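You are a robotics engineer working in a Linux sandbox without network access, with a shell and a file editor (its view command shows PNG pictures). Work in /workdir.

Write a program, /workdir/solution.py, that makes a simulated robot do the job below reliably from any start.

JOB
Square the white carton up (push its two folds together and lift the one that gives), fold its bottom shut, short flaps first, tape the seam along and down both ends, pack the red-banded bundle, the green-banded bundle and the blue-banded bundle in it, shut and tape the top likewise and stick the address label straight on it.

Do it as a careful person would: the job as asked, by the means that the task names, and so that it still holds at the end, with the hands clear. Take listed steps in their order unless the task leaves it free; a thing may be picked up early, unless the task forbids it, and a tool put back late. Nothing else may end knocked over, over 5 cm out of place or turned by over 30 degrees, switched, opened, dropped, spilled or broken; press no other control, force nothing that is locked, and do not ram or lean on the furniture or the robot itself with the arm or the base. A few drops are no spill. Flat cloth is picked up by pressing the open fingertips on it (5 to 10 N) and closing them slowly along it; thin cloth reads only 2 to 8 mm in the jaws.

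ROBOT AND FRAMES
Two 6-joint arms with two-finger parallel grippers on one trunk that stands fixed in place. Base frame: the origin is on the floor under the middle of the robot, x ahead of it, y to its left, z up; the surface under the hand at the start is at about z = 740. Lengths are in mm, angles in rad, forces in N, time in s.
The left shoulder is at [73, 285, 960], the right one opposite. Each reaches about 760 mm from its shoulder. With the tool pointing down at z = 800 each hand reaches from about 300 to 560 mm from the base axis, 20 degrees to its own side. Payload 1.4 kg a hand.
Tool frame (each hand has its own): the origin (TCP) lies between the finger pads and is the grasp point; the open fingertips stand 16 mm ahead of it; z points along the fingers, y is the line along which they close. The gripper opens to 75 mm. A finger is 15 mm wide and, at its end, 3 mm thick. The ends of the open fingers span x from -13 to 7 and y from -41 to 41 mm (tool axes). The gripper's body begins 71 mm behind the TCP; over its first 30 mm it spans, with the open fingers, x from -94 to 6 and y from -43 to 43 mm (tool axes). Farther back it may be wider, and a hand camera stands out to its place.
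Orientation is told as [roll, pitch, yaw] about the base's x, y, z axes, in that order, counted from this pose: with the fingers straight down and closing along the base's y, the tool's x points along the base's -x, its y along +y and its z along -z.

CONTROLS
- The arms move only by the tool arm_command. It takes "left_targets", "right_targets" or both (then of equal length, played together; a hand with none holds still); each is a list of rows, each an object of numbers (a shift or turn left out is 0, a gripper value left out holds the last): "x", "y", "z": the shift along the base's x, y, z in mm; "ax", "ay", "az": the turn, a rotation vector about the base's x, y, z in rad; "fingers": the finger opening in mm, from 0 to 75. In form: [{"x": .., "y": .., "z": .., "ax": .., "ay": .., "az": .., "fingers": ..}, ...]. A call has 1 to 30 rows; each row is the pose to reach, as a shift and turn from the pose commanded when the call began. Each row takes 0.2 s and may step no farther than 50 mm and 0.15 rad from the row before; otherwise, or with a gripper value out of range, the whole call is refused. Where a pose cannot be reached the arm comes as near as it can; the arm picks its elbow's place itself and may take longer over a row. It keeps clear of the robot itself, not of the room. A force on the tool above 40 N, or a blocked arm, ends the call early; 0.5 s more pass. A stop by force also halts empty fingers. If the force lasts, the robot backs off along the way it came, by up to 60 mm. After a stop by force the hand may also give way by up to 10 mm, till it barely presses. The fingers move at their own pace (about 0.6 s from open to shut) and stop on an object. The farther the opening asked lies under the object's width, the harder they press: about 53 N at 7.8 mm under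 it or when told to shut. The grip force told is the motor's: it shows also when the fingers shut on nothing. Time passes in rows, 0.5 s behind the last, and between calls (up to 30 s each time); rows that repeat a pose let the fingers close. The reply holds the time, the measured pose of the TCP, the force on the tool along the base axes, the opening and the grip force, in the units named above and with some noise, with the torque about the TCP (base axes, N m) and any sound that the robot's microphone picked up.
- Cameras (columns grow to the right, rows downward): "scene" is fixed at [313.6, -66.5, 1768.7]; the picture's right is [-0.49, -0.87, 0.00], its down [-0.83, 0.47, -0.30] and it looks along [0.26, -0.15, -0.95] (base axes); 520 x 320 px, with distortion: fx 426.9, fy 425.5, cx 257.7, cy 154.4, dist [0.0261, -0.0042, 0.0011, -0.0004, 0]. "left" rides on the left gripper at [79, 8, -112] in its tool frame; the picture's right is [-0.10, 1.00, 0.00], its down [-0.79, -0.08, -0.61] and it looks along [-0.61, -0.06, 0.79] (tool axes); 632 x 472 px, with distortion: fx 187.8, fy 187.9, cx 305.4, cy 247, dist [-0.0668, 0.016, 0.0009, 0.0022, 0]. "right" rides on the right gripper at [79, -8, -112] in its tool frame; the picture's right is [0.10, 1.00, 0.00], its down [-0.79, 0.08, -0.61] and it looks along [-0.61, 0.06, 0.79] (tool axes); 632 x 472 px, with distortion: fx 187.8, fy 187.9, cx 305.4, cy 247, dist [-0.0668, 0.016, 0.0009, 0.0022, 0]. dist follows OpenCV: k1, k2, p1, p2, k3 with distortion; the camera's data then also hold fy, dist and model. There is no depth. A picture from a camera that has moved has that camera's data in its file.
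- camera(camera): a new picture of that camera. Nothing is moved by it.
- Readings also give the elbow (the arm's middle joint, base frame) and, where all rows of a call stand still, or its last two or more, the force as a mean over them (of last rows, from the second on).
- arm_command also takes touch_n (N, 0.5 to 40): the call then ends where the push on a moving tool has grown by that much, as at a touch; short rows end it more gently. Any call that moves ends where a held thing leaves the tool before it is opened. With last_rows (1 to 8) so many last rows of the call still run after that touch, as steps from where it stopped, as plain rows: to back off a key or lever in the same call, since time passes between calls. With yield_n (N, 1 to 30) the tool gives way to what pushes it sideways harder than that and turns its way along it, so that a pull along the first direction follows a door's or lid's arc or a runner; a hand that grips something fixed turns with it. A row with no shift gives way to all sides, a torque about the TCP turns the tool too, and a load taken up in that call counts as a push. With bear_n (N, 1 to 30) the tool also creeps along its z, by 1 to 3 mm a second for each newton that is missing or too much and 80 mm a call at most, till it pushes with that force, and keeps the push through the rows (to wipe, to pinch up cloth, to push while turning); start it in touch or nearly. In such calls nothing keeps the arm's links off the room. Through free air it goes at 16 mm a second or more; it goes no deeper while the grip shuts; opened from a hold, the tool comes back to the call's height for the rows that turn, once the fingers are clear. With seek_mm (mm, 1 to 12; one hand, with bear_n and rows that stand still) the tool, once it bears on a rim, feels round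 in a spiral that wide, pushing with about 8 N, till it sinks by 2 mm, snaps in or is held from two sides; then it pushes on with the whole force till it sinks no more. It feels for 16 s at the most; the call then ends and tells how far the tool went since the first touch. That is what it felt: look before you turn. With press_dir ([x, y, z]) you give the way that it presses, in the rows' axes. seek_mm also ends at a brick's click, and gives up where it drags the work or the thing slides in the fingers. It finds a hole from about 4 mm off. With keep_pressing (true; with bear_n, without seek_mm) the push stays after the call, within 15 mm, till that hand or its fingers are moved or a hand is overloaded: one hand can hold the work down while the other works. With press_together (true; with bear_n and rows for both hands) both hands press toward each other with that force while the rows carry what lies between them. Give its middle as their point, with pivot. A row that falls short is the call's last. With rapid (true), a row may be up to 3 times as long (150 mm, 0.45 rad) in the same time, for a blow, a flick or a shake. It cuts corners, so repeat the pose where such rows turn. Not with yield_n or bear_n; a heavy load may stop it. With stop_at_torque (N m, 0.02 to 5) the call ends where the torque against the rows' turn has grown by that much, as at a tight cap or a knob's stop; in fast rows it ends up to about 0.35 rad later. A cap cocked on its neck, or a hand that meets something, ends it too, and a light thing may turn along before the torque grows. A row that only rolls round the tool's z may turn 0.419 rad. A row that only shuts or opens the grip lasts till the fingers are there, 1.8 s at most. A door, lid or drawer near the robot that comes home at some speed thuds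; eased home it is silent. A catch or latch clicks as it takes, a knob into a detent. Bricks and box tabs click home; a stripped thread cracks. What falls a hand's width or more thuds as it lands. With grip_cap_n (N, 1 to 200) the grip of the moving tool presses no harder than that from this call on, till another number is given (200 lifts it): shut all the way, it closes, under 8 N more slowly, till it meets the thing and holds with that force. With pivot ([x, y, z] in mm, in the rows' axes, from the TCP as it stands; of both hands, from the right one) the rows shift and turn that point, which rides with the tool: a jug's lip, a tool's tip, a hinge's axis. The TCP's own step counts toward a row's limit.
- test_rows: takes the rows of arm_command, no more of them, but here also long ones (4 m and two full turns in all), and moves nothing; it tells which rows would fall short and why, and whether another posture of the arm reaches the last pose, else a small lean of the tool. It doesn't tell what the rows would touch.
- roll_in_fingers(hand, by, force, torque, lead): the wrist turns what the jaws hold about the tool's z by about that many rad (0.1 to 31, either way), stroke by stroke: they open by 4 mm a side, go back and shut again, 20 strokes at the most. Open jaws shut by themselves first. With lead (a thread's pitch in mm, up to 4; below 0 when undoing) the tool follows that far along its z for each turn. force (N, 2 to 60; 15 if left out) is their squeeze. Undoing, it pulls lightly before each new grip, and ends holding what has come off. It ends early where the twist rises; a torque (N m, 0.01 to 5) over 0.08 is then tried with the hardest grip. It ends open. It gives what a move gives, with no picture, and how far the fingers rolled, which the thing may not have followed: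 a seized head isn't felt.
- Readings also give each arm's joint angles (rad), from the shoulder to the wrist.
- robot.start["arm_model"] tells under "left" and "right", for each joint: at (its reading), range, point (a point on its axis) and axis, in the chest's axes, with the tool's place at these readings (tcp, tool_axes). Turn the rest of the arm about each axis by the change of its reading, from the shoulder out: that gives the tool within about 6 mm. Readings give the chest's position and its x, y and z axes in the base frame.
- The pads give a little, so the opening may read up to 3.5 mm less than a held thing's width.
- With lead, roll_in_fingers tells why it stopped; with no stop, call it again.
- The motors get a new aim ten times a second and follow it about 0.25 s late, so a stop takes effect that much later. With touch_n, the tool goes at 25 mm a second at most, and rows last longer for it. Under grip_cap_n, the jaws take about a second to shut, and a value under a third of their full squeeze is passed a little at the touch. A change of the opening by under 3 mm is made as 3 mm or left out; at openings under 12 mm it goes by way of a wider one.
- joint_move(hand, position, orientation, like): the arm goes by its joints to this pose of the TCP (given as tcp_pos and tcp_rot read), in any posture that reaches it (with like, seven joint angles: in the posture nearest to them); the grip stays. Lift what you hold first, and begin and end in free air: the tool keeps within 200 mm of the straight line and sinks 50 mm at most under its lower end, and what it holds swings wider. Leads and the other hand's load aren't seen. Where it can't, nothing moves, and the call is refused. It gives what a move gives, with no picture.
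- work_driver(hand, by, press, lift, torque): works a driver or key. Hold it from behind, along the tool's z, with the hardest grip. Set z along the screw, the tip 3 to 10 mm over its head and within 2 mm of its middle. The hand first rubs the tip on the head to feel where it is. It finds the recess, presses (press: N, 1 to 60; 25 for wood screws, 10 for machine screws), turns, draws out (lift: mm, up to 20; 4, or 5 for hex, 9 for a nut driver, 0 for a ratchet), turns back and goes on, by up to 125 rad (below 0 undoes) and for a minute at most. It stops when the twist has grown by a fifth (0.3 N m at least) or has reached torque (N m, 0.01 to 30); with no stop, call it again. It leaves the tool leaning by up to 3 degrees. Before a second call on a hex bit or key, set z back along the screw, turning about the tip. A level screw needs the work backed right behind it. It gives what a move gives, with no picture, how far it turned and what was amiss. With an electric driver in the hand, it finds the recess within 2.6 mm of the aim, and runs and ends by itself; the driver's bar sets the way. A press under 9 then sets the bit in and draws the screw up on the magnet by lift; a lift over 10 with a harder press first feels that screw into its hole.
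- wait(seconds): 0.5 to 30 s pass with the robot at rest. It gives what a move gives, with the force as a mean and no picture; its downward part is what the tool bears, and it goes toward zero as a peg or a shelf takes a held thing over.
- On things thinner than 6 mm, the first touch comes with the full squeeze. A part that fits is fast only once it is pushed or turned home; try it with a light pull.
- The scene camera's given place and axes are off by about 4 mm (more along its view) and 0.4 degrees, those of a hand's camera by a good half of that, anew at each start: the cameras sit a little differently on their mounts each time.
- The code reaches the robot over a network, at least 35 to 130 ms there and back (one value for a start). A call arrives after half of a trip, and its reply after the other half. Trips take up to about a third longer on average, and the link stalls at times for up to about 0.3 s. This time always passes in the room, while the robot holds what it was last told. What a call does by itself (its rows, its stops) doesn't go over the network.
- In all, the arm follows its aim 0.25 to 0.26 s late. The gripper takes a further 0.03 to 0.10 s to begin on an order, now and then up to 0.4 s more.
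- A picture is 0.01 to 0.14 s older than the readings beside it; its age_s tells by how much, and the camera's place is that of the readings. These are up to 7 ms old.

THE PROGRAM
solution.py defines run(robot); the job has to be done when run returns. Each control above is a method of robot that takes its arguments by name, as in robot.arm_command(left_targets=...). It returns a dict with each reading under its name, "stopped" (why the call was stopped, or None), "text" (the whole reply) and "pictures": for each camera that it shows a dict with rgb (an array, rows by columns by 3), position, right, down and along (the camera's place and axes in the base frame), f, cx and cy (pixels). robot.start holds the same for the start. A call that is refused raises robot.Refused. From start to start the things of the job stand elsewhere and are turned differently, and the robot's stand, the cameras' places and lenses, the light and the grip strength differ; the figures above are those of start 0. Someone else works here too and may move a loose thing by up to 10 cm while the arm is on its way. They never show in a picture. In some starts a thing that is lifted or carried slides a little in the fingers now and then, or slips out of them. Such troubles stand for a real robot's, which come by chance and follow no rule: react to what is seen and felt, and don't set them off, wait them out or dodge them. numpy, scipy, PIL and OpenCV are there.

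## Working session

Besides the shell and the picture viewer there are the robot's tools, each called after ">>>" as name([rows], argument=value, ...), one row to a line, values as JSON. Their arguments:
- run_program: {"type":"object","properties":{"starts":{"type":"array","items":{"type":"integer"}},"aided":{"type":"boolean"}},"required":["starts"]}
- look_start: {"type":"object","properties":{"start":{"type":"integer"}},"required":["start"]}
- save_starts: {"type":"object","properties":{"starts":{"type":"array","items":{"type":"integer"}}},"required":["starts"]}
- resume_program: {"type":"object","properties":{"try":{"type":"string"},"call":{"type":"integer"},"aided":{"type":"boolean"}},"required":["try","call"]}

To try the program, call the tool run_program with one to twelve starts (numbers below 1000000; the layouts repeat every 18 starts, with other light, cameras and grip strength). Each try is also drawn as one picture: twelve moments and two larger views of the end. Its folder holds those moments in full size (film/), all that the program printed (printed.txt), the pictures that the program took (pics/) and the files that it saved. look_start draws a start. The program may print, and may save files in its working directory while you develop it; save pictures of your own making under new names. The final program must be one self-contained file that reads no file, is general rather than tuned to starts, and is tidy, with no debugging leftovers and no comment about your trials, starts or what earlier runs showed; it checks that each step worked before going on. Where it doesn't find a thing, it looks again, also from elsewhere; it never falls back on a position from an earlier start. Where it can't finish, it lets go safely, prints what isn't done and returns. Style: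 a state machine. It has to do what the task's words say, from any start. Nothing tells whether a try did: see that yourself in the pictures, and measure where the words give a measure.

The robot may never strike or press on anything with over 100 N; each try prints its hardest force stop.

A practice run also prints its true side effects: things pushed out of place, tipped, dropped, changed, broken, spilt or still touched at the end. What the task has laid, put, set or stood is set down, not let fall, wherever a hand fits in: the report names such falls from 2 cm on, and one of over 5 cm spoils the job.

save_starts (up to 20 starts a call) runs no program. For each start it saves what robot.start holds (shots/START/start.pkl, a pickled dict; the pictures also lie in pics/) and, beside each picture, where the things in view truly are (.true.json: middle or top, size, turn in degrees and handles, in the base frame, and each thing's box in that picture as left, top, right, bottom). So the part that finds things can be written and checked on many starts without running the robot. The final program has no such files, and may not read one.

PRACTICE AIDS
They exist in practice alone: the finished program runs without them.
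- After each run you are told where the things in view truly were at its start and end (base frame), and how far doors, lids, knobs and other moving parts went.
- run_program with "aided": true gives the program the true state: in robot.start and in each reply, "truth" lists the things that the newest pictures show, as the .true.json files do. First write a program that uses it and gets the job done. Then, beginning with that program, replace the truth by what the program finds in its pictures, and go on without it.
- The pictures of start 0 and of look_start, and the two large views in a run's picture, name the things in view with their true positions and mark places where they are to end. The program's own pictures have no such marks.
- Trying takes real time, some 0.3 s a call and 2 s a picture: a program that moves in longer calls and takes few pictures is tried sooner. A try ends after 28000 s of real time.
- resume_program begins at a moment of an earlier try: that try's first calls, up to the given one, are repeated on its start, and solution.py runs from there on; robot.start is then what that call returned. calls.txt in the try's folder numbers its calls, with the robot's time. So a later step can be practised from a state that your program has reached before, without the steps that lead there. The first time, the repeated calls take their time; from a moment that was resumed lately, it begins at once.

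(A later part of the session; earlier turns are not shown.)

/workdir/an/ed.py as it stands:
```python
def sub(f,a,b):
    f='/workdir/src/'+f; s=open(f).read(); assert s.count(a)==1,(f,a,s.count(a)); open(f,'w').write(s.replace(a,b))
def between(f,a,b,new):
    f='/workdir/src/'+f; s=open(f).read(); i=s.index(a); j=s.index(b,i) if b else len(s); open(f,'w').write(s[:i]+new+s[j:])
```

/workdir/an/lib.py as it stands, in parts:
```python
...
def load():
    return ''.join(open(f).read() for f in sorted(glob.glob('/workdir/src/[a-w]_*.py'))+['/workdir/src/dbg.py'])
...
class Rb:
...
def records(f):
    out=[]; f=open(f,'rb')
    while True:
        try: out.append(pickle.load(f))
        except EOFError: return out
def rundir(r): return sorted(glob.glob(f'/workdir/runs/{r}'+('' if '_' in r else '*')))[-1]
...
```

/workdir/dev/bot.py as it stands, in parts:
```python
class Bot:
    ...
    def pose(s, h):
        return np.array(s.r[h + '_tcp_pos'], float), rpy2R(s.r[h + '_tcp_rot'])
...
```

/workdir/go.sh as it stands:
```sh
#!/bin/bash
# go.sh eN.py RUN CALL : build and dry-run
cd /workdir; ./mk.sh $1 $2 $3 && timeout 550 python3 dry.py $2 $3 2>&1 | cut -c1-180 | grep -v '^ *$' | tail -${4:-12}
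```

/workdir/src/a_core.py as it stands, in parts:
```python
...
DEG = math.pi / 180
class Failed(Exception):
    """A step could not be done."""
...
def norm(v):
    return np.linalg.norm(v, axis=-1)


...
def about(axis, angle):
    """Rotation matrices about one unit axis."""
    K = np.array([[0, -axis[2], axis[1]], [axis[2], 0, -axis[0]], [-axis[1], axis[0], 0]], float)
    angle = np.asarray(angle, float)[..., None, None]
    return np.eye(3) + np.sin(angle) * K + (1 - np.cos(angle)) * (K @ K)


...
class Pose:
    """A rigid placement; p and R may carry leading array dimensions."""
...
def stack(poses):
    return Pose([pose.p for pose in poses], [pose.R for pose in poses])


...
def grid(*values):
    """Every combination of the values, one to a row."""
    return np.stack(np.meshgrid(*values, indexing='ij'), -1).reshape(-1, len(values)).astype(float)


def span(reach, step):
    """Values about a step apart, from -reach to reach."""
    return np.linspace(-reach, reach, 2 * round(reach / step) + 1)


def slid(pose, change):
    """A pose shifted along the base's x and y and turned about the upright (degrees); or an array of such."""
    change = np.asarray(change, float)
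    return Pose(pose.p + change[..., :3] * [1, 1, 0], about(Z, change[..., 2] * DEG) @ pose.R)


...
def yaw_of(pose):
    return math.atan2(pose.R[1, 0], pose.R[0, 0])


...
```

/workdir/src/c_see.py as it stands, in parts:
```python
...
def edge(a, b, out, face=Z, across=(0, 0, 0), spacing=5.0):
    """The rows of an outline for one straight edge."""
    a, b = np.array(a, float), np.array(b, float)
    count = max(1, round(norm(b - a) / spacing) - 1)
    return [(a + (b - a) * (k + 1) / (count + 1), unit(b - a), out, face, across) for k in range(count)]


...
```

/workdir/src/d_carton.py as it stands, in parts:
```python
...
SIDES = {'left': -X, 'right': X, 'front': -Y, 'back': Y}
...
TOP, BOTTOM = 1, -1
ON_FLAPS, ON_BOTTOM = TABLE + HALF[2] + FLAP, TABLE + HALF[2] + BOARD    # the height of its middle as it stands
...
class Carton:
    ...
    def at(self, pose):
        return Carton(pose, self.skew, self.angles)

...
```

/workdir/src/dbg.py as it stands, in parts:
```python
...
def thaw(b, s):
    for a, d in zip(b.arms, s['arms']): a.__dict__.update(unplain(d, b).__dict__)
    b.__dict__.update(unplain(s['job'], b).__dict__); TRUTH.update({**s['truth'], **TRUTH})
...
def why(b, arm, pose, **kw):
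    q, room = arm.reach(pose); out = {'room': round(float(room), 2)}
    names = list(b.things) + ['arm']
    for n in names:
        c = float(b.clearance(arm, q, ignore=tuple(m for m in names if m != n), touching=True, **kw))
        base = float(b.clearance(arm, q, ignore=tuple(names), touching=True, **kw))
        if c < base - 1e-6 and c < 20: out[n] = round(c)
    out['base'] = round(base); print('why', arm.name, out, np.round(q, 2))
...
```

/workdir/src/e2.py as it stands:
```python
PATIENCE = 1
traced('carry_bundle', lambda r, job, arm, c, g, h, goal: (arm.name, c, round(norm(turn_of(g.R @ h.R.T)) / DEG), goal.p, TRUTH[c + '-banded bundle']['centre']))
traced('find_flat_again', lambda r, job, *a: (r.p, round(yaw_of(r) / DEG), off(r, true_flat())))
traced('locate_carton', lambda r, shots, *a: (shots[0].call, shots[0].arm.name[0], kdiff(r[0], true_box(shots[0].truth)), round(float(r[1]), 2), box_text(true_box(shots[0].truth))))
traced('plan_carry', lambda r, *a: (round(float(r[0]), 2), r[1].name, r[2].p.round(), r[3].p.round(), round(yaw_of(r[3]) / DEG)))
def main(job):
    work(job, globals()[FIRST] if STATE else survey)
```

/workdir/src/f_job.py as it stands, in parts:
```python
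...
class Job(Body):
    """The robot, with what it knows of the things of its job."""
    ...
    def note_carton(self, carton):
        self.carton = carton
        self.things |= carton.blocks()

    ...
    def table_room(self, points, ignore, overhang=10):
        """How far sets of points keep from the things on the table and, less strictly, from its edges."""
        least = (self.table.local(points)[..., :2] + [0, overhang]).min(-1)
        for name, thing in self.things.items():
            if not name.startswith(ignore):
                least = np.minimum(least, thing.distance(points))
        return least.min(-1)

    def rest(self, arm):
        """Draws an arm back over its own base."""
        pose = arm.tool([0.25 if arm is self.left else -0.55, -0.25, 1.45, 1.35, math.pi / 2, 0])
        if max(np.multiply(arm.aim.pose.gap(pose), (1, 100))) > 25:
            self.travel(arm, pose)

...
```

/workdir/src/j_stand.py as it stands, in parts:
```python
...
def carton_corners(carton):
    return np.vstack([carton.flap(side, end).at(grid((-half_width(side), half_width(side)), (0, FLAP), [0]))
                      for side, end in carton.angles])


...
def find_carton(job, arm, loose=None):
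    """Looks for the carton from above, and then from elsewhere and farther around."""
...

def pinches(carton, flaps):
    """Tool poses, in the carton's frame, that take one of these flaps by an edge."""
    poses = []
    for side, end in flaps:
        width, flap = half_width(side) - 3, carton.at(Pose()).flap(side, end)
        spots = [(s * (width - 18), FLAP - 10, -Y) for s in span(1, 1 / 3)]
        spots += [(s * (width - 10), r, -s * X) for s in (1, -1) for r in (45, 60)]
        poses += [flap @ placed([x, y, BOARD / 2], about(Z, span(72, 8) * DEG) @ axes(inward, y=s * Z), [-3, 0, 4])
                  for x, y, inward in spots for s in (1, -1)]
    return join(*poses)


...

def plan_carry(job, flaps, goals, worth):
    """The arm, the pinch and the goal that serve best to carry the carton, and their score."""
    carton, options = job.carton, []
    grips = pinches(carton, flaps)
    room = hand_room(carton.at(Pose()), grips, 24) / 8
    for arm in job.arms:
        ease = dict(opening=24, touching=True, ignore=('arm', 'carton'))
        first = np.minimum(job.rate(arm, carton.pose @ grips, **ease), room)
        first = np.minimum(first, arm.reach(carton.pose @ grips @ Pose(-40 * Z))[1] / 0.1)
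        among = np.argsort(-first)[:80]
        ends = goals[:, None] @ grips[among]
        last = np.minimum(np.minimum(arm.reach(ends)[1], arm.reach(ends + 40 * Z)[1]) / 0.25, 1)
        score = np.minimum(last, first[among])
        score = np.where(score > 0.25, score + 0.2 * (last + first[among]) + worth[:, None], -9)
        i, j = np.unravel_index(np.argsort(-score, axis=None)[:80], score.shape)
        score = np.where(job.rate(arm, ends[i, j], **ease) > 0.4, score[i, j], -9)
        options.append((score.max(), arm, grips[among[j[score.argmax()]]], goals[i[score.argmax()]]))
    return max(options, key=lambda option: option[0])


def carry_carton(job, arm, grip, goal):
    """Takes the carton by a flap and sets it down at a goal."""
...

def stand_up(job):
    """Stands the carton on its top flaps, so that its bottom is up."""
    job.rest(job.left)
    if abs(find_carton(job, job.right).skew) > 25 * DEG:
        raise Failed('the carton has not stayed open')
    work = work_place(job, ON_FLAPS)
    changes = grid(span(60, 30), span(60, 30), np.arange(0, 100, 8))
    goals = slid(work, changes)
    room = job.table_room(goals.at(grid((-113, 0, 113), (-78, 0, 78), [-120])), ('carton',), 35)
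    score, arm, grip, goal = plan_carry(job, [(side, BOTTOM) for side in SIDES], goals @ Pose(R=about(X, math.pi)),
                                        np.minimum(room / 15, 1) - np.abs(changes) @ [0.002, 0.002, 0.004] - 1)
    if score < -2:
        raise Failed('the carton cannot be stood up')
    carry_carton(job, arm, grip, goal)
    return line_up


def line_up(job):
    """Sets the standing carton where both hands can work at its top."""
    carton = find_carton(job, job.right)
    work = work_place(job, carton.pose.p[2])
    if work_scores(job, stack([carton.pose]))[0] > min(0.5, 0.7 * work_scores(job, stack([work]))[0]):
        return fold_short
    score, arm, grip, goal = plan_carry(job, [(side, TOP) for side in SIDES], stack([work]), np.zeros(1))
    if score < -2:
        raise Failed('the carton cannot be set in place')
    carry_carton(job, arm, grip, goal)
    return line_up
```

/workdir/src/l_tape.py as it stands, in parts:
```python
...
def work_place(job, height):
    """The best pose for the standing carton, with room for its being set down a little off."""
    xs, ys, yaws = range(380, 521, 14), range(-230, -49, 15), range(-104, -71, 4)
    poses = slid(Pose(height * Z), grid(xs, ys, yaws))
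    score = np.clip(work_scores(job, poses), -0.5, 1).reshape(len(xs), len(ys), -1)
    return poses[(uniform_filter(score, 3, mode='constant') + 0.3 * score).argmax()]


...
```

```bash
cd /workdir; cat src/c_see.py src/e_things.py src/g_survey.py
```

```text
# ---------------------------------------------------------------- seeing

def whiteness(rgb):
    return rgb.min(-1) / 80


def hues(rgb):
    """How much redder, and how much bluer, than green each pixel is."""
    logs = np.log(rgb + 10)
    return logs[..., 0] - logs[..., 1], logs[..., 2] - logs[..., 1]


def unlettered(values):
    """Fills in the thin white lettering on a coloured ground."""
    return cv2.morphologyEx(values, cv2.MORPH_CLOSE, np.ones((5, 5)))


def redness(rgb):
    red, blue = hues(rgb)
    return unlettered(np.maximum(red + 0.35 * np.minimum(blue, 0), 0.15))


def greenness(rgb):
    red, blue = hues(rgb)
    return unlettered(1.5 * np.maximum(-red - np.maximum(blue, 0), -0.1))


def blueness(rgb):
    return unlettered(np.maximum(-warmth(rgb), -0.2))


def warmth(rgb):
    red, blue = hues(rgb)
    return red - blue


def middle(values):
    """The median of those values that are known; NaN if there are too few."""
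    values = np.ravel(values)
    return np.median(values[np.isfinite(values)]) if np.isfinite(values).sum() > 2 else np.nan


def mount_of(arm, picture):
    """The camera's pose in the tool frame."""
    return arm.read.inverse() @ Pose(picture['position'], axes(picture['along'], x=np.array(picture['right'])))


class Shot:
    """A picture from a hand's camera, freed of its distortion, with the robot itself blanked out."""

    def __init__(self, body, arm, picture):
        self.arm, self.bent, self.mount, self.layers = arm, arm.bent(), mount_of(arm, picture), {}
        lens = np.array([[picture['f'], 0, picture['cx']], [0, picture['fy'], picture['cy']], [0, 0, 1]])
        self.lens = lens + [[0, 0, 24], [0, 0, 16], [0, 0, 0]]
        height, width = picture['rgb'].shape[:2]
        self.size = (width + 48, height + 32)
        u, v = cv2.initUndistortRectifyMap(lens, np.array(picture['dist'], float), None, self.lens, self.size,
                                           cv2.CV_32FC1)
        self.rgb = cv2.remap(picture['rgb'], u, v, cv2.INTER_CUBIC, borderMode=cv2.BORDER_REPLICATE)
        self.blank = (u < 2) | (u > width - 3) | (v < 2) | (v > height - 3) | self.robot_in_view(body)
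        self.blank[[0, -1]] = self.blank[:, [0, -1]] = True

    def robot_in_view(self, body):
        camera = self.camera()
        rows, columns = (np.arange(1.5, n, 4) for n in self.size[::-1])
        rays = unit(grid(rows, columns, [1])[:, [1, 0, 2]] @ np.linalg.inv(self.lens).T)
        covered = np.zeros(len(rays), bool)
        for arm in body.arms:
            centres, radii = arm.balls(arm.q, arm.opening)
            centres, radii = camera.local(centres), radii + (4 if arm is self.arm else 10)
            apart = norm(centres)
            far = apart > radii + 26
            covered |= (rays @ centres[far].T > np.sqrt(apart[far] ** 2 - radii[far] ** 2)).any(-1)
        return cv2.resize(covered.reshape(len(rows), -1).astype(np.uint8), self.size) > 0

    def camera(self, errors=None):
        errors = self.arm.errors if errors is None else errors
        return (self.arm.true_pose(self.bent, errors) @ self.mount).nudged(errors[9:])

    def pixels(self, local):
        """Pixels of points in the camera's frame; those behind it come out far outside the picture."""
        depth = np.maximum(local[..., 2:], 1e-3)
        return local[..., :2] / depth * np.diag(self.lens)[:2] + self.lens[:2, 2]

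    def layer(self, colour, blur):
        """A measure of colour at each pixel; NaN where the picture is blank."""
        if (colour, blur) not in self.layers:
            values = colour(cv2.GaussianBlur(self.rgb.astype(np.float32), (0, 0), 0.6))
            self.layers[colour, blur] = np.where(self.blank, np.nan, cv2.GaussianBlur(values, (0, 0), blur or 0.1))
        return self.layers[colour, blur]

    def pick(self, colour, pixels, blur=1):
        u, v = (np.clip(pixels[..., k] + 0.5, 0, self.size[k] - 1).astype(np.int32) for k in (0, 1))
        return self.layer(colour, blur)[v, u]

    def colour_at(self, colour, points, blocks=()):
        """The colour at which points show; NaN where they are hidden."""
        camera = self.camera()
        values = self.pick(colour, self.pixels(camera.local(points)))
        for thing in (SHELF, *blocks):
            values[thing.hides(camera.p, points)] = np.nan
        return values

    def trace(self, outline, camera):
        """Where the points of an outline show, and the outward normals of their edges in the picture."""
        at, ahead, beside = (self.pixels(camera.local(outline.points + d)) for d in (0, outline.along, outline.out))
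        normal = unit((ahead - at)[:, ::-1] * [1, -1] + 1e-9)
        return at, normal * np.sign(((beside - at) * normal).sum(-1))[:, None]

    def edges(self, outline, camera, radius, blocks=()):
        """Seeks the steepest fall of colour across an outline, within a radius in pixels.

        Gives the numbers of the points for which one is found, its pixels and normals, and how many were in view.
        """
        at, normal = self.trace(outline, camera)
        shown = outline.faces(camera.p) & np.isfinite(self.pick(outline.colour, at, 0))
        for thing in (SHELF, *blocks):
            shown &= ~thing.hides(camera.p, outline.points)
        index, steps = np.flatnonzero(shown), span(radius + 0.75, 0.25)
        line = at[index, None] + steps[:, None] * normal[index, None]
        values = map_coordinates(self.layer(outline.colour, 0), [line[..., 1], line[..., 0]], order=1, cval=np.nan)
        fall, steps = np.nan_to_num(values[:, :-6] - values[:, 6:]), steps[3:-3]
        peak, top = fall.argmax(1), fall.max(1)
        weight = np.clip(fall - 0.7 * top[:, None], 0, None) * (np.abs(steps - steps[peak][:, None]) < 2)
        found = at[index] + ((weight * steps).sum(1) / (weight.sum(1) + 1e-9))[:, None] * normal[index]
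        good = (top > 0.14) & (peak > 0) & (peak < len(steps) - 1)
        return index[good], found[good], normal[index[good]], len(index)


class Outline:
    """Points on the edges at which a colour falls off.

    Each comes with the way along its edge, the way out of its face, that face's normal, and the normal of
    a like face across the edge (or zero), which has to be turned away for the edge to show.
    """

    def __init__(self, colour, rows):
        self.colour, self.rows = colour, np.reshape(rows, (-1, 5, 3))
        self.points, self.along, self.out, self.face, self.across = self.rows.transpose(1, 0, 2)

    def __add__(self, other):
        return Outline(self.colour, np.vstack([self.rows, other.rows]))

    def __getitem__(self, index):
        return Outline(self.colour, self.rows[index])

    def at(self, pose):
        rows = self.rows @ pose.R.T
        rows[:, 0] += pose.p
        return Outline(self.colour, rows)

    def beside(self, normal):
        """The same edges with a like face of this normal across them."""
        rows = self.rows.copy()
        rows[:, 4] = normal
        return Outline(self.colour, rows)

    def faces(self, eye):
        """Which points are turned so that they show from an eye (or an array of eyes)."""
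        return ((eye @ self.face.T > (self.points * self.face).sum(-1))
                & (eye @ self.across.T <= (self.points * self.across).sum(-1)))


def edge(a, b, out, face=Z, across=(0, 0, 0), spacing=5.0):
    """The rows of an outline for one straight edge."""
    a, b = np.array(a, float), np.array(b, float)
    count = max(1, round(norm(b - a) / spacing) - 1)
    return [(a + (b - a) * (k + 1) / (count + 1), unit(b - a), out, face, across) for k in range(count)]


def rectangle(low, high, z, spacing=5.0):
    """The rows of an outline for a level rectangle."""
    (x0, y0), (x1, y1) = low, high
    return [row for a, b, out in (((x0, y0), (x1, y0), -Y), ((x1, y0), (x1, y1), X), ((x1, y1), (x0, y1), Y),
                                  ((x0, y1), (x0, y0), -X)) for row in edge((*a, z), (*b, z), out, spacing=spacing)]


def support(shots, outline, poses, gap):
    """How much the colour falls across an outline, from a gap inside to a gap outside, at each of the poses."""
    total = np.zeros(len(poses.p))
    pairs = np.vstack([outline.points - gap * outline.out, outline.points + gap * outline.out])
    for shot in shots:
        seen = shot.camera().inverse() @ poses
        blur = int(np.clip(0.6 * gap * shot.lens[0, 0] / np.median(norm(seen.at(pairs.mean(0)))), 1, 5))
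        for part in np.array_split(np.arange(len(total)), len(total) * len(pairs) // 200000 + 1):
            inner, outer = np.split(shot.pick(outline.colour, shot.pixels(seen[part].at(pairs)), blur), 2, -1)
            shown = outline.faces(seen[part].inverse().p)
            total[part] += np.nansum(np.clip(inner - outer, -0.4, 0.7) * shown, -1)
    return total


def search(shots, outline, pose, reach, swing, step):
    """The pose with the most support for an outline, within a reach (x, y) and a swing (degrees) of a first one."""
    per_mm = 1.3 / DEG / norm(outline.points[:, :2]).max()
    changes = grid(*(span(r, step) for r in np.broadcast_to(reach, 2)), span(swing, step * per_mm))
    thinned = outline[np.unique(np.linspace(0, len(outline.points) - 1, max(40, 2000000 // len(changes))).astype(int))]
    scores = support(shots, thinned, slid(pose, changes), 0.8 * step)
    while step > 2.5:
        step /= 2
        near = grid(*[(-step, 0, step)] * 3) * [1, 1, per_mm * (swing > 0)]
        changes = np.unique(np.round((changes[np.argsort(-scores)[:16], None] + near).reshape(-1, 3), 3), axis=0)
        scores = support(shots, outline, slid(pose, changes), max(step, 2.5))
    return slid(pose, changes[scores.argmax()])


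def fit(shots, model, spread, blocks=(), radii=(5, 3, 2)):
    """Fits the unknowns of a model, which gives an outline for them, to the edges in pictures.

    Gives the unknowns, their doubt, and the part of the outline in view that lies on an edge.
    """
    x, cameras = np.zeros(len(spread)), [shot.camera() for shot in shots]
    for radius in radii:
        outline = model(x)
        marks = [shot.edges(outline, camera, radius, blocks) for shot, camera in zip(shots, cameras)]

        def misfit(unknowns):
            points = model(unknowns).points
            return np.concatenate([((shot.pixels(camera.local(points[index])) - found) * normal).sum(-1)
                                   for shot, camera, (index, found, normal, _) in zip(shots, cameras, marks)])

        x, doubt = solve(misfit, x, spread, max(0.6, radius / 5), 4)
    return x, doubt, (np.abs(misfit(x)) < 1.3).sum() / max(sum(mark[3] for mark in marks), 20)


def locate(shots, outline, pose, reach, swing, step, blocks=(), rise=0.01):
    """Seeks a rigid thing that lies level. Gives its pose and how much of it was found, 0 if too little.

    Rise is the doubt about its height, as the arm that carries the camera sees it.
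    """
    pose = search(shots, outline, pose, reach, swing, step)
    x, doubt, part = fit(shots, lambda x: outline.at(slid(pose, x[:3]) + x[3] * Z), (8, 8, 6, rise), blocks)
    return slid(pose, x[:3]) + x[3] * Z, part * (doubt[:3].max() < 2 + rise / 3)


def sighting(shot, outline):
    """Lays an outline on a picture whose camera may be some degrees off; gives the edges found, or None."""
    camera = shot.camera()
    change = grid([0], [0], [0], span(7.2, 1.2), span(7.2, 1.2), span(5, 2.5))
    turned = Pose(camera.p, camera.R @ turn(change[:, 3:] * DEG))
    change = change[support([shot], outline[::2], camera @ turned.inverse(), 5).argmax()]
    for radius in (8, 5, 3, 2):
        index, found, normal, shown = shot.edges(outline, camera.nudged(change), radius)
        if len(index) < max(40, 0.45 * shown):
            return None

        def misfit(x):
            return ((shot.pixels(camera.nudged(x).local(outline.points[index])) - found) * normal).sum(-1)

        change = solve(misfit, change, [15] * 3 + [4] * 3, max(0.4, radius / 6), 4)[0]
    return (shot, index, found, normal) if np.median(np.abs(misfit(change))) < 0.5 else None


def calibrate(sightings, outline, pose):
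    """Finds the errors of the arms, and the pose of a thing on the table, from its outline in many pictures."""
    arms = list({shot.arm: None for shot, *_ in sightings})

    def misfit(x):
        points, parts = slid(pose, x[:3]).at(outline.points), []
        for shot, index, found, normal in sightings:
            camera = shot.camera(x[3:].reshape(-1, 15)[arms.index(shot.arm)])
            parts.append(((shot.pixels(camera.local(points[index[::2]])) - found[::2]) * normal[::2]).sum(-1))
        return np.concatenate(parts)

    spread = np.array([40, 40, 8] + ([1.5] * 6 + [12, 4, 2] + [2.5] * 3 + [0.2] * 3) * len(arms)) / 1.5
    x = solve(misfit, np.zeros(len(spread)), spread, 0.4, 9)[0]
    for arm, errors in zip(arms, x[3:].reshape(-1, 15)):
        arm.errors = errors
    return slid(pose, x[:3]), np.median(np.abs(misfit(x)))


# ---------------------------------------------------------------- the other things

def flat_outline():
    """The upper faces of the flat carton's flaps; x runs from its left fold to the right, y to its top."""
    def corner(x, y):
        return x, y, 6.3 + 5.2 * min(x + 185, 150) / 150

    rows = []
    for side in (1, -1):
        for x0, x1, end in ((-183, -38, 123.5), (-32.4, 183, 127.2)):
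            rows += edge(corner(x0, side * end), corner(x1, side * end), side * Y)
            rows += edge(corner(x0, side * 51), corner(x0, side * end), -X)
            rows += edge(corner(x1, side * 51), corner(x1, side * end), X)
    return Outline(whiteness, rows)


FLAT = flat_outline()


def band_rows(x=18.5, y=28.0, z=32.5):
    """The band round a bundle, which lies along x."""
    rows = []
    for s in (1, -1):
        rows += edge((s * x, -y, z), (s * x, y, z), s * X, spacing=4)
        for height, out, face, across in ((z, s * Y, Z, s * Y), (z, Z, s * Y, Z), (0, -Z, s * Y, 0 * Z)):
            rows += edge((-x, s * y, height), (x, s * y, height), out, face, across, 4)
        for end in (1, -1):
            rows += edge((end * x, s * y, 0), (end * x, s * y, z), end * X, s * Y, spacing=4)
    return rows


BANDS = {'red': Outline(redness, band_rows()), 'green': Outline(greenness, band_rows()),
         'blue': Outline(blueness, band_rows())}


def gun_outline():
    """The red hub and handle of the tape gun, which lies on its side; x runs from the handle to the hub."""
    ways = about(Z, np.arange(36) * 10 * DEG)
    rows = [(37 * R[:, 0] + 26 * Z, R[:, 1], R[:, 0], Z, 0 * Z) for R in ways]
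    rows += edge((-192, -35, 14), (-192, -13, 14), -X, Z, -X)
    for y, out in ((-35, -Y), (-13, Y)):
        rows += edge((-192, y, 14), (-64, y, 14), out, Z, out, 6)
        rows += edge((-192, y, -14), (-64, y, -14), -Z, out, spacing=6)
    return Outline(redness, rows)


GUN, GUN_HEIGHT = gun_outline(), TABLE + 29
LABEL, LABEL_HEIGHT = Outline(whiteness, rectangle((-38, -57), (38, 57), 0)), TABLE + 75    # -y is its free end
LEAN = Pose(2 * Z, about(X, 59.2 * DEG))    # the leaflet's sheet, from the middle of its lower edge
LEAFLET = Outline(whiteness, edge((-210, 0, 0), (210, 0, 0), -Y, spacing=10)
                  + edge((-210, 0, 0), (-210, 190, 0), -X, spacing=10)
                  + edge((210, 0, 0), (210, 190, 0), X, spacing=10)).at(LEAN)
TABLE_SIDE = Outline(warmth, edge((0, -250, 0), (0, 350, 0), -X, spacing=10))
BUNDLE = np.array([98.0, 55.0, 34.0])


def locate_bundle(shots, colour, pose, reach, rise=0.01):
    """A bundle's pose near a first one, or None."""
    band = BANDS[colour]
    found, part = locate(shots, band, pose, reach, 90, 9, rise=rise)
    inner, outer = (middle([shot.colour_at(band.colour, found.at(grid((-x, x), span(22, 11), [32.5]))) for shot in shots])
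                    for x in (14, 34))
    return slid(found, (0, 0, 180 * (found.R[:, 0] @ pose.R[:, 0] < 0))) if part > 0.35 and inner > outer + 0.12 else None


def bundle_block(pose):
    return block(pose, BUNDLE * [-0.5, -0.5, 0], BUNDLE * [0.5, 0.5, 1])


def gun_blocks(pose):
    return {'gun body': block(pose, (-60, -75, -29), (125, 58, 29)),
            'gun handle': block(pose, (-195, -38, -29), (-60, -10, 15))}


# ---------------------------------------------------------------- getting to know the place

def overview(job):
    """Pictures of the whole table from high above."""
    arm, shots = job.right, []
    for heading, roll in ((0.55, 1.2), (1.0, 0), (0.15, -1.6), (-0.4, -1.2), (-1.0, -1.7), (-1.0, 1.2)):
        job.travel(arm, arm.tool([heading, -0.1, 1.45, 1.5, math.pi / 2, roll]))
        shots.append(job.shot(arm))
    return shots


def find_flat(shots):
    """The flat carton's pose and the sightings of it, in pictures that are not yet calibrated."""
    guesses = [search([shot], FLAT, flat_pose(350, -250, 0), (240, 300), 90, 20) for shot in shots]
    guesses += [slid(guess, (0, 0, 180)) for guess in guesses]
    seen = [list(filter(None, (sighting(shot, FLAT.at(guess)) for shot in shots))) for guess in guesses]
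    return max(zip(guesses, seen), key=lambda pair: sum(len(one[1]) for one in pair[1]))


def find_table(shots, things):
    """The frame in the table's front left corner, x along its front, given places of things that lie on it."""
    changes = grid(np.arange(-560, -30, 6), [0], span(24, 1.5))
    poses = flat_pose(*things.mean(0)[:2], 0) @ Pose(R=about(Z, (changes[:, 2] - 135) * DEG)) @ Pose(changes * X)
    poses = poses[poses.inverse().at(things)[..., 0].min(-1) > 15]
    side = poses[support(shots, TABLE_SIDE, poses, 7).argmax()]
    x = fit(shots, lambda x: TABLE_SIDE.at(side.nudged([x[0], 0, 0, 0, 0, x[1]])), (8, 2))[0]
    side = side.nudged([x[0], 0, 0, 0, 0, x[1]])
    depths = side.local(things)[:, 1].min() + np.arange(-260, -18, 3.0)
    points = side.at(grid(depths, np.arange(20, 900, 10), [0])[:, [1, 0, 2]])
    total, count = 0, 0
    for shot in shots:
        white, warm = (shot.colour_at(colour, points).reshape(len(depths), -1, 8) for colour in (whiteness, warmth))
        step = sum(np.abs((values[4:] - values[:-4]).mean(-1)) for values in (np.log(white + 0.1), warm))
        usual = middle(white[warm > 0.3])
        wood = ((warm[4:] > 0.3) & (white[:-4] < 1.25 * usual + 0.6)).all(-1) & np.isfinite(step)
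        total, count = total + np.where(wood, np.minimum(step, 0.2), 0).sum(-1), count + wood.sum(-1)
    return side @ Pose(depths[2 + (total / (count + 15)).argmax()] * Y)


def feeder_part(shots, label):
    """How much of the feeder's dark foot shows where it would, behind a label that lies so."""
    points = label.at(grid(span(50, 10), (50, 65, 78), [-50]))
    return sum(((shot.colour_at(warmth, points) < 0.1) & (shot.colour_at(whiteness, points) < 0.9)).sum()
               for shot in shots)


def place_things(job, shots):
    """Finds the things on the table in pictures, and notes them as obstacles. Gives the names of those not found."""
    missing = []
    for colour in BANDS:
        pose = locate_bundle(shots, colour, flat_pose(500, -50, 0), (300, 400))
        job.note_bundle(colour, pose) if pose else missing.append(f'the {colour}-banded bundle')
    pose, part = locate(shots, LABEL, flat_pose(640, -50, 0, LABEL_HEIGHT), (260, 360), 90, 9)
    pose = max((pose, slid(pose, (0, 0, 180))), key=lambda one: feeder_part(shots, one))
    job.note_label(pose) if part > 0.4 else missing.append('the label')
    pose, part = locate(shots, GUN, flat_pose(200, -550, 0, GUN_HEIGHT), (260, 240), 180, 12)
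    job.note_gun(pose) if part > 0.4 else missing.append('the tape gun')
    pose, part = locate(shots, LEAFLET, flat_pose(520, -380, -125 * DEG), (260, 340), 60, 18)
    if part > 0.4:
        job.things['leaflet'] = block(pose @ LEAN, (-215, 0, -30), (215, 312, 4))
    job.table = find_table(shots, np.array([pose.p for pose in (job.flat, *job.bundles.values())]))
    job.things['wall'] = block(job.table, (-200, -2000, -800), (0, 2000, 2000))
    return missing


def varied_views(job, arm, count):
    """Tool poses that show the flat carton from postures as unlike as can be, in a short order."""
    poses, _, part = job.viewpoints(arm, job.flat.at(FLAT.points[::8]), (200, 430), (0.45, 1), 15000)
    q = arm.reach(poses)[0]
    q = q[(job.clearance(arm, q) > 45) & (part > min(0.6, 0.8 * part.max()))]
    chosen, order = [arm.q], [arm.q]
    while len(chosen) <= min(count, len(q)):
        chosen.append(q[np.min([norm((q - one) * [1.5, 1.5, 1.5, 1, 1, 0.6]) for one in chosen], 0).argmax()])
    chosen.pop(0)
    while chosen:
        order.append(chosen.pop(int(np.argmin([np.abs(one - order[-1]).max() for one in chosen]))))
    return [arm.true_pose(one) for one in order[1:]]


def study_arm(job, arm, sightings):
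    """Learns an arm's errors by looking at the flat carton from many sides. Gives the pictures."""
    shots = []
    for pose in varied_views(job, arm, 10):
        job.travel(arm, pose, margin=30)
        shots.append(job.shot(arm))
        seen = sighting(shots[-1], FLAT.at(job.flat))
        if seen:
            sightings.append(seen)
            job.flat = calibrate(sightings, FLAT, job.flat)[0]
    return shots


def survey(job):
    """Finds the things, and learns from the flat carton how far the arms are off their readings."""
    job.rest(job.left)
    job.shot(job.left)
    shots = overview(job)
    guess, sightings = find_flat(shots)
    if len(sightings) < 2:
        raise Failed('the flat carton is not in sight')
    job.flat = calibrate(sightings, FLAT, guess)[0]
    job.note_flat(job.flat)
    place_things(job, shots)
    for arm in (job.right, job.left):
        study_arm(job, arm, sightings)
        job.rest(arm)
    if len(sightings) < 12:
        raise Failed('the flat carton was not seen often enough')
    missing = place_things(job, overview(job))
    if missing:
        raise Failed('not found: ' + ', '.join(missing))
    return shelve
```

```bash
cd /workdir; cat src/h_bundles.py; cat dry.py mk.py | head -90
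```

```text
# ---------------------------------------------------------------- handling the bundles

def both_ways(poses):
    return join(poses, Pose(R=about(Z, math.pi)) @ poses)


def pitched(degrees):
    return about(Y, np.asarray(degrees) * DEG) @ READ_UPRIGHT


def bundle_grips():
    """Grips of a bundle, a row for each place and pitch, with the holds that they turn into, and their costs.

    The first of a row is square; the others are askew, and the bundle turns true as the fingers shut.
    """
    rows, slants = grid((0, -20, 20, -32, 32), span(70, 10)), grid((0, -10, 10, -20, 20), (0, -11, 11, -22, 22))
    middles, turns = Pose(rows[:, None, :1] * X + 17 * Z), pitched(rows[:, 1])[:, None]
    square = Pose((6 + np.abs(slants[:, :1]) / 2 + 0 * rows[:, None, :1]) * Z, turns.repeat(len(slants), 1))
    grips = middles @ Pose(R=about(Z, slants[:, 1] * DEG) @ about(X, slants[:, 0] * DEG)) @ square
    balls, shifts = hand_balls(74), span(8, 2)[:, None] * Y
    room = np.array([(bundle_block(Pose()).distance((grips + shift).at(balls[:, :3])) - balls[:, 3]).min(-1)
                     for shift in shifts])
    cost = (np.abs(rows) @ [1 / 200, 1 / 600] + np.maximum(np.abs(rows[:, 1]) - 45, 0) / 150)[:, None]
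    cost = cost + np.abs(slants) @ [1 / 70, 1 / 90] + np.maximum(5 - room.max(0), 0) ** 2 / 25
    centred = shifts[(room - np.abs(shifts[:, 1:2, None]) / 100).argmax(0)]
    return both_ways(grips + centred), both_ways(middles @ square), np.tile(cost, (2, 1))


BUNDLE_BALLS = grid((-40, -13, 13, 40), (-18.5, 18.5), (9, 25), [9])
FOOT = grid((-49, -16, 16, 49), (-27.5, 0, 27.5), [17])
GRIPS, HOLDS, GRIP_COSTS = bundle_grips()
PACK_GRIPS = both_ways(stack([Pose([12, 0, 23], pitched(20))]))
SHELF_PLACES = slid(Pose(SHELF_TOP * Z), grid((75, 100), (-105, -10, 85), (-15, 0, 15)))


def grip_scores(job, arm, colour, pose, grips):
    """Scores grips of a bundle at a pose, and the way down to them."""
    options = dict(opening=70, touching=True, ignore=('arm', 'bundle ' + colour))
    return np.minimum(*(job.rate(arm, pose @ grips + height * Z, **options) for height in (0, 45)))


def find_bundle(job, colour):
    """Looks for a bundle where it was last, and then all over the table."""
    pose = job.bundles[colour]
    arm = job.nearer_arm(pose.p)
    job.rest(job.other(arm))
    found = locate_bundle([job.look_from(arm, pose.at(FOOT + 20 * Z))], colour, pose, 130)
    if not found:
        job.rest(job.left)
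        found = locate_bundle(overview(job), colour, flat_pose(450, -150, 0), (350, 500))
    if not found:
        raise Failed(f'the {colour}-banded bundle is lost')
    job.note_bundle(colour, found)


def pick_bundle(job, arm, colour, grip, hold):
    """Takes a bundle up with a grip that leaves it in this hold."""
    planned = job.bundles[colour]
    job.rest(job.other(arm))
    job.travel(arm, planned @ grip + 50 * Z, 74)
    pose = locate_bundle([job.shot(arm)], colour, planned, 120, rise=5)
    job.note_bundle(colour, pose) if pose else find_bundle(job, colour)
    if not pose or np.max(np.divide(planned.gap(pose), (30, 0.3))) > 1 or arm.reach(pose @ grip)[1] < -0.01:
        raise Failed(f'the {colour}-banded bundle is not where it was')
    job.move(arm, pose @ grip + 38 * Z)
    job.settle(arm, 1.5)
    job.move(arm, pose @ grip, speed=60)
    job.settle(arm, 2)
    if arm.true_pose().p[2] > arm.aim.pose.p[2] + 4 or not 46 < job.grip(arm, 0) < 67:
        job.grip(arm, 74)
        job.shift(arm, 50 * Z)
        raise Failed(f'the {colour}-banded bundle was not gripped')
    del job.things['bundle ' + colour]
    arm.hold(hold, BUNDLE_BALLS, 0.8)
    job.shift(arm, 45 * Z, speed=80)


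def carry_bundle(job, arm, colour, grip, hold, goal):
    pick_bundle(job, arm, colour, grip, hold)
    job.travel(arm, goal @ hold + 30 * Z)
    job.settle(arm, 3)
    job.move(arm, goal @ hold, speed=40)
    job.grip(arm, 72)
    job.note_bundle(colour, goal)
    job.shift(arm, 50 * Z)
    found = locate_bundle([job.shot(arm)], colour, goal, 30)
    job.note_bundle(colour, found) if found else find_bundle(job, colour)


def move_bundle(job, colour, goals, worth, good, least):
    """Carries a bundle to the goal of most worth that is good. Tells whether a grip above the least served."""
    goals, worth = goals[worth > 0], np.tile(worth[worth > 0], 2)
    goals, options = join(goals, goals @ Pose(R=about(Z, math.pi))), []
    for arm in job.arms:
        scores = grip_scores(job, arm, colour, job.bundles[colour], GRIPS)
        scores = np.where(scores > 0.15, np.minimum(scores, 0.8) - GRIP_COSTS, -9)
        usable = np.flatnonzero(scores.max(1) > least)
        ease = arm.reach(goals[:, None] @ HOLDS[usable, 0])[1] / 0.2
        total = np.where(ease > 0.25, worth[:, None] + 0.3 * np.minimum(ease, 1) + scores.max(1)[usable], -9)
        for k in np.flatnonzero(total.max(1, initial=-9) > -9):
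            options += [(total[k, n], arm, goals[k], usable[n], scores[usable[n]].argmax())
                        for n in np.argsort(-total[k])[:4] if total[k, n] > -9]
    for _, arm, goal, number, slant in sorted(options, key=lambda option: -option[0])[:400]:
        if grip_scores(job, arm, colour, goal, HOLDS[[number], slant])[0] > 0.3 and good(goal):
            carry_bundle(job, arm, colour, GRIPS[number, slant], HOLDS[number, slant], goal)
            return True
    return False


def to_shelf(job, colour, least):
    room = np.min([np.full(len(SHELF_PLACES.p), 60.0)]
                  + [bundle_block(pose).distance(SHELF_PLACES.at(FOOT)).min(-1)
                     for other, pose in job.bundles.items() if other != colour], 0)
    ease = np.minimum(*(job.right.reach(SHELF_PLACES[:, None] @ PACK_GRIPS + height * Z)[1] for height in (0, 60)))
    worth = np.where(room > 22, np.minimum(ease.max(1) / 0.25, 1), -1)
    return move_bundle(job, colour, SHELF_PLACES, worth - norm(SHELF_PLACES.p - job.bundles[colour].p) / 1500,
                       lambda goal: grip_scores(job, job.right, colour, goal, PACK_GRIPS).max() > 0.3, least)


def into_reach(job, colour, least):
    """Lays a bundle where it can be taken from above."""
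    pose = job.bundles[colour]
    goals = slid(pose, grid(span(240, 30), span(240, 30), np.arange(0, 180, 30)))
    room = job.table_room(goals.at(FOOT), ('bundle ' + colour,))
    goals, room = goals[room > 12], room[room > 12]
    upright = HOLDS[(HOLDS.R[:, 0, 2, 2] < -0.75) & (HOLDS.p[:, 0, 0] == 0), 0]
    ease = np.max([np.clip(arm.reach(goals[:, None] @ upright)[1] / 0.2, 0, 1).sum(1) for arm in job.arms], 0)
    worth = np.minimum(ease / 6, 1) + np.minimum(room, 40) / 100 - norm(goals.p - pose.p) / 1000 - 0.5
    return move_bundle(job, colour, goals, worth, lambda goal: max(
        grip_scores(job, arm, colour, goal, upright).max() for arm in job.arms) > 0.5, least)


def shelve(job):
    """Makes room on the table: the bundles wait on the robot's own shelf till the carton is ready."""
    for colour in BANDS:
        if 'bundle ' + colour not in job.things:
            find_bundle(job, colour)
    lying = [colour for colour, pose in job.bundles.items() if pose.p[2] < TABLE + 20]
    if not lying:
        return place_flat
    for least in (0.4, 0.1, -1):
        if any(move(job, colour, least) for move in (to_shelf, into_reach) for colour in lying):
            return shelve
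    raise Failed('no bundle can be reached')
"""dry.py RUN CALL | shots/N : runs solution.py on an ideal kinematic robot, to catch slips in the code"""
import inspect,sys,glob,pickle,os,runpy,numpy as np
from scipy.spatial.transform import Rotation as Rot
def log(d):
    out=[]; f=open(d+'/log.pkl','rb')
    while True:
        try: out.append(pickle.load(f))
        except EOFError: return out
U=np.diag([-1.,1,-1])
class Mock:
    class Refused(Exception): pass
    def __init__(s,start):
        s.start=start; s.r=dict(start); s.r['stopped']=None; s.r['text']=''; s.pics=pickle.load(open('/workdir/shots/1/start.pkl','rb'))
        s.P={h:(np.array(start[h+'_tcp_pos'],float),Rot.from_euler('xyz',start[h+'_tcp_rot']).as_matrix()@U) for h in('left','right')}
    def arm_command(s,left_targets=None,right_targets=None,**kw):
        for h,T in(('left',left_targets),('right',right_targets)):
            if not T: continue
            assert len(T)<=30; p0,R0=s.P[h]; pl,Rl=p0,R0
            for t in T:
                p=p0+[t.get(k,0) for k in 'xyz']; R=Rot.from_rotvec([t.get(k,0) for k in('ax','ay','az')]).as_matrix()@R0
                assert np.linalg.norm(p-pl)<=50 and Rot.from_matrix(R@Rl.T).magnitude()<=.15,('step',np.linalg.norm(p-pl),Rot.from_matrix(R@Rl.T).magnitude()); pl,Rl=p,R
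                if 'fingers' in t:
                    names=' '.join(f.function for f in inspect.stack(0)); w=0
                    if ' grip ' in names: w=54.5 if 'bundle' in names else 21.7 if 'gun' in names else 0.3 if 'label' in names else 2.5
                    s.r[h+'_opening']=max(t['fingers'],w)
            s.P[h]=(p,R); s.r[h+'_tcp_pos']=list(p); s.r[h+'_tcp_rot']=list(Rot.from_matrix(R@U).as_euler('xyz'))
        return dict(s.r)
    def wait(s,seconds): return dict(s.r)
    def test_rows(s,**k): return dict(text='')
    def camera(s,camera):
        pic=dict(s.pics['pictures'][camera])
        if camera!='scene':
            p0=np.array(s.pics[camera+'_tcp_pos']); R0=Rot.from_euler('xyz',s.pics[camera+'_tcp_rot']).as_matrix()@U; p,R=s.P[camera]
            pic['position']=p+R@R0.T@(pic['position']-p0)
            for k in('right','down','along'): pic[k]=R@R0.T@pic[k]
        return {**s.r,'pictures':{camera:pic}}
if __name__=='__main__':
    a=sys.argv[1]
    if a.startswith('shots'):
        import json
        st=pickle.load(open(a+'/start.pkl','rb')); st['truth']=[t for f in glob.glob(a+'/pics/*.true.json') for t in json.load(open(f))['things']]
    else:
        d=sorted(glob.glob(f'/workdir/runs/{a}'+('' if '_' in a else '*')))[-1]; L=log(d); import re; m=re.findall(r'^BASE = (\d+)',open(d+'/solution.py').read(),re.M); n=int(sys.argv[2])-(int(m[-1]) if m else 0); st={}; T={}
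        for l in L[:n+1]:
            st.update(l); T={k:v for k,v in T.items() if 'white carton' not in k or not l.get('truth')}; T.update({t['name']:t for t in l.get('truth') or []})
        st={k:v for k,v in st.items() if 'out of reach' not in k and k not in ('sound',)}; st['truth']=list(T.values())
    os.environ['DRY']='1'; os.makedirs('/tmp/dry',exist_ok=True); os.chdir('/tmp/dry'); os.system('rm -f /tmp/dry/*')
    runpy.run_path('/workdir/solution.py')['run'](Mock(st))
"""mk.py [eN.py|final] [RUN CALL]: builds solution.py, with the state of an earlier run at a call"""
import sys,glob,pickle,zlib,base64,py_compile,os
os.chdir('/workdir/src'); a=sys.argv[1:]
files=sorted(glob.glob('[a-w]_*.py'))
if a[0]!='final': files+=['dbg.py']+sorted(glob.glob('x_*.py'))+[a[0]]
s=''.join(open(f).read() for f in files)
if len(a)>1:
    d=sorted(glob.glob(f'/workdir/runs/{a[1]}'+('' if '_' in a[1] else '*')))[-1]; n=int(a[2]); best=None; s+=f'\nBASE = {n}\n'
    f=open(d+'/state.pkl','rb')
    while True:
        try: k,tag,v=pickle.load(f)
        except EOFError: break
        if k<=n and tag!='end': best=(k,tag,v)
    print('state of call',best[:2]); s+=f'FIRST = {best[1]!r}\n'; s+=f'STATE = {base64.b64encode(zlib.compress(best[2]))!r}\n'
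open('../solution.py','w').write(s); py_compile.compile('../solution.py',doraise=True)
```

```bash
cd /workdir; cat > /tmp/ed1.py <<'EOF'
exec(open('/workdir/an/ed.py').read())
sub('j_stand.py','''def plan_carry(job, flaps, goals, worth):
    """The arm, the pinch and the goal that serve best to carry the carton, and their score."""
    carton, options = job.carton, []
    grips = pinches(carton, flaps)
''','''def plan_carry(job, carton, end, goals, worth):
    """The score, the arm, the pinch at one end and the goal that serve best to carry the carton."""
    grips, options = pinches(carton, end), []
''')
sub('j_stand.py','''def pinches(carton, flaps):
    """Tool poses, in the carton's frame, that take one of these flaps by an edge."""
    poses = []
    for side, end in flaps:
''','''def pinches(carton, end):
    """Tool poses, in the carton's frame, that take one of the flaps at one of its ends by an edge."""
    poses = []
    for side in SIDES:
''')
between('j_stand.py','def stand_up(job):','def line_up','''def stand_up(job):
    """Stands the carton on its top flaps, so that its bottom is up; if need be it is laid elsewhere first."""
    job.rest(job.left)
    carton = find_carton(job, job.right)
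    if abs(carton.skew) > 25 * DEG:
        raise Failed('the carton has not stayed open')
    changes = grid(span(60, 30), span(60, 30), np.arange(0, 100, 8))
    goals = slid(work_place(job, ON_FLAPS), changes)
    room = job.table_room(goals.at(grid((-113, 0, 113), (-78, 0, 78), [-120])), ('carton',), 35)
    worth = np.minimum(room / 15, 1) - np.abs(changes) @ [0.002, 0.002, 0.004] - 1
    goals = goals @ Pose(R=about(X, math.pi))
    score, *plan = plan_carry(job, carton, BOTTOM, goals, worth)
    if score > 0.3:
        carry_carton(job, *plan)
        return line_up
    level = Pose(carton.pose.p * Z, about(Z, -yaw_of(carton.pose)) @ carton.pose.R)
    lying = slid(level, grid((360, 400, 440), (-210, -130), (-125, -110, -95, -80)))
    lying = lying[job.table_room(lying.at(carton_corners(carton.at(Pose()))), ('carton',), 60) > 15]
    later = np.array([plan_carry(job, carton.at(pose), BOTTOM, goals, worth)[0] for pose in lying])
    detour, *first = max((plan_carry(job, carton, end, lying, later - 1) for end in (TOP, BOTTOM)), key=lambda one: one[0])
    if max(score, detour) < -2:
        raise Failed('the carton cannot be stood up')
    carry_carton(job, *(first if detour > score + 0.3 else plan))
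    return stand_up if detour > score + 0.3 else line_up


''')
sub('j_stand.py',"plan_carry(job, [(side, TOP) for side in SIDES], stack([work]), np.zeros(1))","plan_carry(job, carton, TOP, stack([work]), np.zeros(1))")
EOF
python3 /tmp/ed1.py; time ./go.sh e2.py 083_start6 153 400 | grep -v '^   \[' | cut -c1-150 | tail -50
```

```text
   plan_carry (-9.0, 'left', array([  96.,  -76., -119.]), array([ 348., -275.,  868.]), -92)
   plan_carry (-9.0, 'left', array([ 112.,   -5., -113.]), array([ 348., -275.,  868.]), -92)
   plan_carry (-9.0, 'left', array([-101.,  -65., -110.]), array([ 348., -275.,  868.]), -92)
   plan_carry (-9.0, 'left', array([-101.,  -65., -104.]), array([ 348., -275.,  868.]), -92)
   plan_carry (-9.0, 'left', array([-111.,   -5., -112.]), array([ 348., -275.,  868.]), -92)
   plan_carry (0.15, 'left', array([-112.,    1., -118.]), array([ 348., -155.,  868.]), -28)
   plan_carry (-9.0, 'left', array([-105.,  -41., -113.]), array([ 348., -275.,  868.]), -92)
   plan_carry (-9.0, 'left', array([-101.,  -65.,  -88.]), array([ 348., -275.,  868.]), -92)
   plan_carry (1.08, 'left', array([-111.,   -5., -113.]), array([ 408., -215.,  868.]), -28)
   plan_carry (0.15, 'left', array([-112.,    1., -118.]), array([ 348., -155.,  868.]), -28)
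   plan_carry (0.18, 'right', array([107.,  31., 112.]), array([ 360., -210.,  817.]), -125)
   plan_carry (0.55, 'right', array([-108.,  -23., -113.]), array([ 400., -130.,  817.]), -110)
   locate_carton (170, 'r', '(39 -45 -0 y-29.9 s-1 0 0 0 -0)', 1.0, '[ 321. -165.  817.] yaw -95 [-0. -1.  0.] th 80 L0 R-0 F0 B0')
[178] -> stand_up t=272 real=8
   locate_carton (180, 'r', '(79 35 -0 y-14.9 s-1 0 0 0 -0)', 1.0, '[ 321. -165.  817.] yaw -95 [-0. -1.  0.] th 80 L0 R-0 F0 B0')
   plan_carry (0.15, 'left', array([-112.,    1., -118.]), array([ 348., -155.,  868.]), -28)
   plan_carry (0.15, 'left', array([-112.,    1., -118.]), array([ 348., -155.,  868.]), -28)
   plan_carry (-9.0, 'left', array([-102.,  -58., -117.]), array([ 348., -275.,  868.]), -92)
   plan_carry (-9.0, 'left', array([  96.,  -76., -119.]), array([ 348., -275.,  868.]), -92)
   plan_carry (-9.0, 'left', array([ 112.,   -5., -113.]), array([ 348., -275.,  868.]), -92)
   plan_carry (-9.0, 'left', array([-101.,  -65., -110.]), array([ 348., -275.,  868.]), -92)
   plan_carry (-9.0, 'left', array([-101.,  -65., -104.]), array([ 348., -275.,  868.]), -92)
   plan_carry (-9.0, 'left', array([-111.,   -5., -112.]), array([ 348., -275.,  868.]), -92)
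   plan_carry (0.15, 'left', array([-112.,    1., -118.]), array([ 348., -155.,  868.]), -28)
   plan_carry (-9.0, 'left', array([-105.,  -41., -113.]), array([ 348., -275.,  868.]), -92)
   plan_carry (-9.0, 'left', array([-101.,  -65.,  -88.]), array([ 348., -275.,  868.]), -92)
   plan_carry (1.08, 'left', array([-111.,   -5., -113.]), array([ 408., -215.,  868.]), -28)
   plan_carry (0.15, 'left', array([-112.,    1., -118.]), array([ 348., -155.,  868.]), -28)
   plan_carry (-9.0, 'left', array([-90., -76.,  98.]), array([ 360., -210.,  817.]), -125)
   plan_carry (0.55, 'right', array([-116.,   30., -113.]), array([ 400., -130.,  817.]), -110)
stand_up: no free way for the right arm
[180] -> stand_up t=272 real=14
   locate_carton (182, 'r', '(79 35 -0 y-14.9 s-1 0 0 0 -0)', 1.0, '[ 321. -165.  817.] yaw -95 [-0. -1.  0.] th 80 L0 R-0 F0 B0')
   plan_carry (0.15, 'left', array([-112.,    1., -118.]), array([ 348., -155.,  868.]), -28)
   plan_carry (0.15, 'left', array([-112.,    1., -118.]), array([ 348., -155.,  868.]), -28)
   plan_carry (-9.0, 'left', array([-102.,  -58., -117.]), array([ 348., -275.,  868.]), -92)
   plan_carry (-9.0, 'left', array([  96.,  -76., -119.]), array([ 348., -275.,  868.]), -92)
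   plan_carry (-9.0, 'left', array([ 112.,   -5., -113.]), array([ 348., -275.,  868.]), -92)
   plan_carry (-9.0, 'left', array([-101.,  -65., -110.]), array([ 348., -275.,  868.]), -92)
   plan_carry (-9.0, 'left', array([-101.,  -65., -104.]), array([ 348., -275.,  868.]), -92)
   plan_carry (-9.0, 'left', array([-111.,   -5., -112.]), array([ 348., -275.,  868.]), -92)
   plan_carry (0.15, 'left', array([-112.,    1., -118.]), array([ 348., -155.,  868.]), -28)
   plan_carry (-9.0, 'left', array([-105.,  -41., -113.]), array([ 348., -275.,  868.]), -92)
   plan_carry (-9.0, 'left', array([-101.,  -65.,  -88.]), array([ 348., -275.,  868.]), -92)
   plan_carry (1.08, 'left', array([-111.,   -5., -113.]), array([ 408., -215.,  868.]), -28)
   plan_carry (0.15, 'left', array([-112.,    1., -118.]), array([ 348., -155.,  868.]), -28)
   plan_carry (-9.0, 'left', array([-90., -76.,  98.]), array([ 360., -210.,  817.]), -125)
   plan_carry (0.55, 'right', array([-116.,   30., -113.]), array([ 400., -130.,  817.]), -110)
stand_up: no free way for the right arm
end 182
real	0m20.860s
user	0m21.576s
sys	0m0.127s
```

```bash
cd /workdir; cat > an/d1.py <<'EOF'
exec(open('/workdir/an/lib.py').read()); exec(load())
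job=Job(Rb(1)); recs=records(rundir('083_start6')+'/state.pkl'); thaw(job,pickle.loads([r for r in recs if r[1]=='stand_up'][0][2]))
for a in job.arms: a.__dict__.setdefault('held',0.0)
c=job.carton; level = Pose(c.pose.p * Z, about(Z, -yaw_of(c.pose)) @ c.pose.R)
c=c.at(slid(level,(400,-130,-110))); job.note_carton(c)
s,arm,g,G=plan_carry(job,c,BOTTOM,stack([c.pose]),np.zeros(1))
gr=pinches(c,BOTTOM); k=norm(gr.p-[-116,30,-113]).argmin()
for k in np.argsort(norm(gr.p-[-116,30,-113]))[:4]:
    g=gr[k]; print(g.p,(c.pose@g).R[:,2]); why(job,job.right,c.pose@g@Pose(-40*Z),opening=30); why(job,job.right,c.pose@g,opening=24)
EOF
python3 an/d1.py
```

```text
[-116.33   30.39 -113.25] [ 0.57 -0.07 -0.82]
why right {'room': 0.49, 'base': 15} [ 1.22  0.63  1.94  0.45  2.13 -1.57]
why right {'room': 0.42, 'carton left flap -1': 19, 'carton front flap -1': 11, 'arm': 20, 'base': 26} [ 1.16  0.73  1.94  0.32  2.12 -1.64]
[-116.35   30.47 -112.56] [ 0.46 -0.02 -0.89]
why right {'room': 0.42, 'base': 23} [ 1.15  0.57  1.95  0.48  1.98 -1.64]
why right {'room': 0.37, 'carton left flap -1': 14, 'carton front flap -1': 7, 'arm': 15, 'base': 42} [ 1.11  0.68  1.94  0.35  1.98 -1.69]
[-116.33   30.4  -113.95] [ 0.67 -0.12 -0.73]
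why right {'room': 0.56, 'base': 5} [ 1.27  0.71  1.91  0.45  2.28 -1.5 ]
why right {'room': 0.46, 'base': 7} [ 1.2   0.79  1.91  0.3   2.27 -1.6 ]
[-116.37   30.65 -111.88] [ 0.34  0.03 -0.94]
why right {'room': 0.35, 'carton front flap -1': 15, 'base': 37} [ 1.09  0.53  1.93  0.52  1.83 -1.71]
why right {'room': 0.32, 'carton left wall': 16, 'carton left flap -1': 6, 'carton front wall': 11, 'carton front flap -1': 5, 'arm': 12, 'base': 48} [ 1.06  0.64  1.93  0.4   1.83 -1.74]
```

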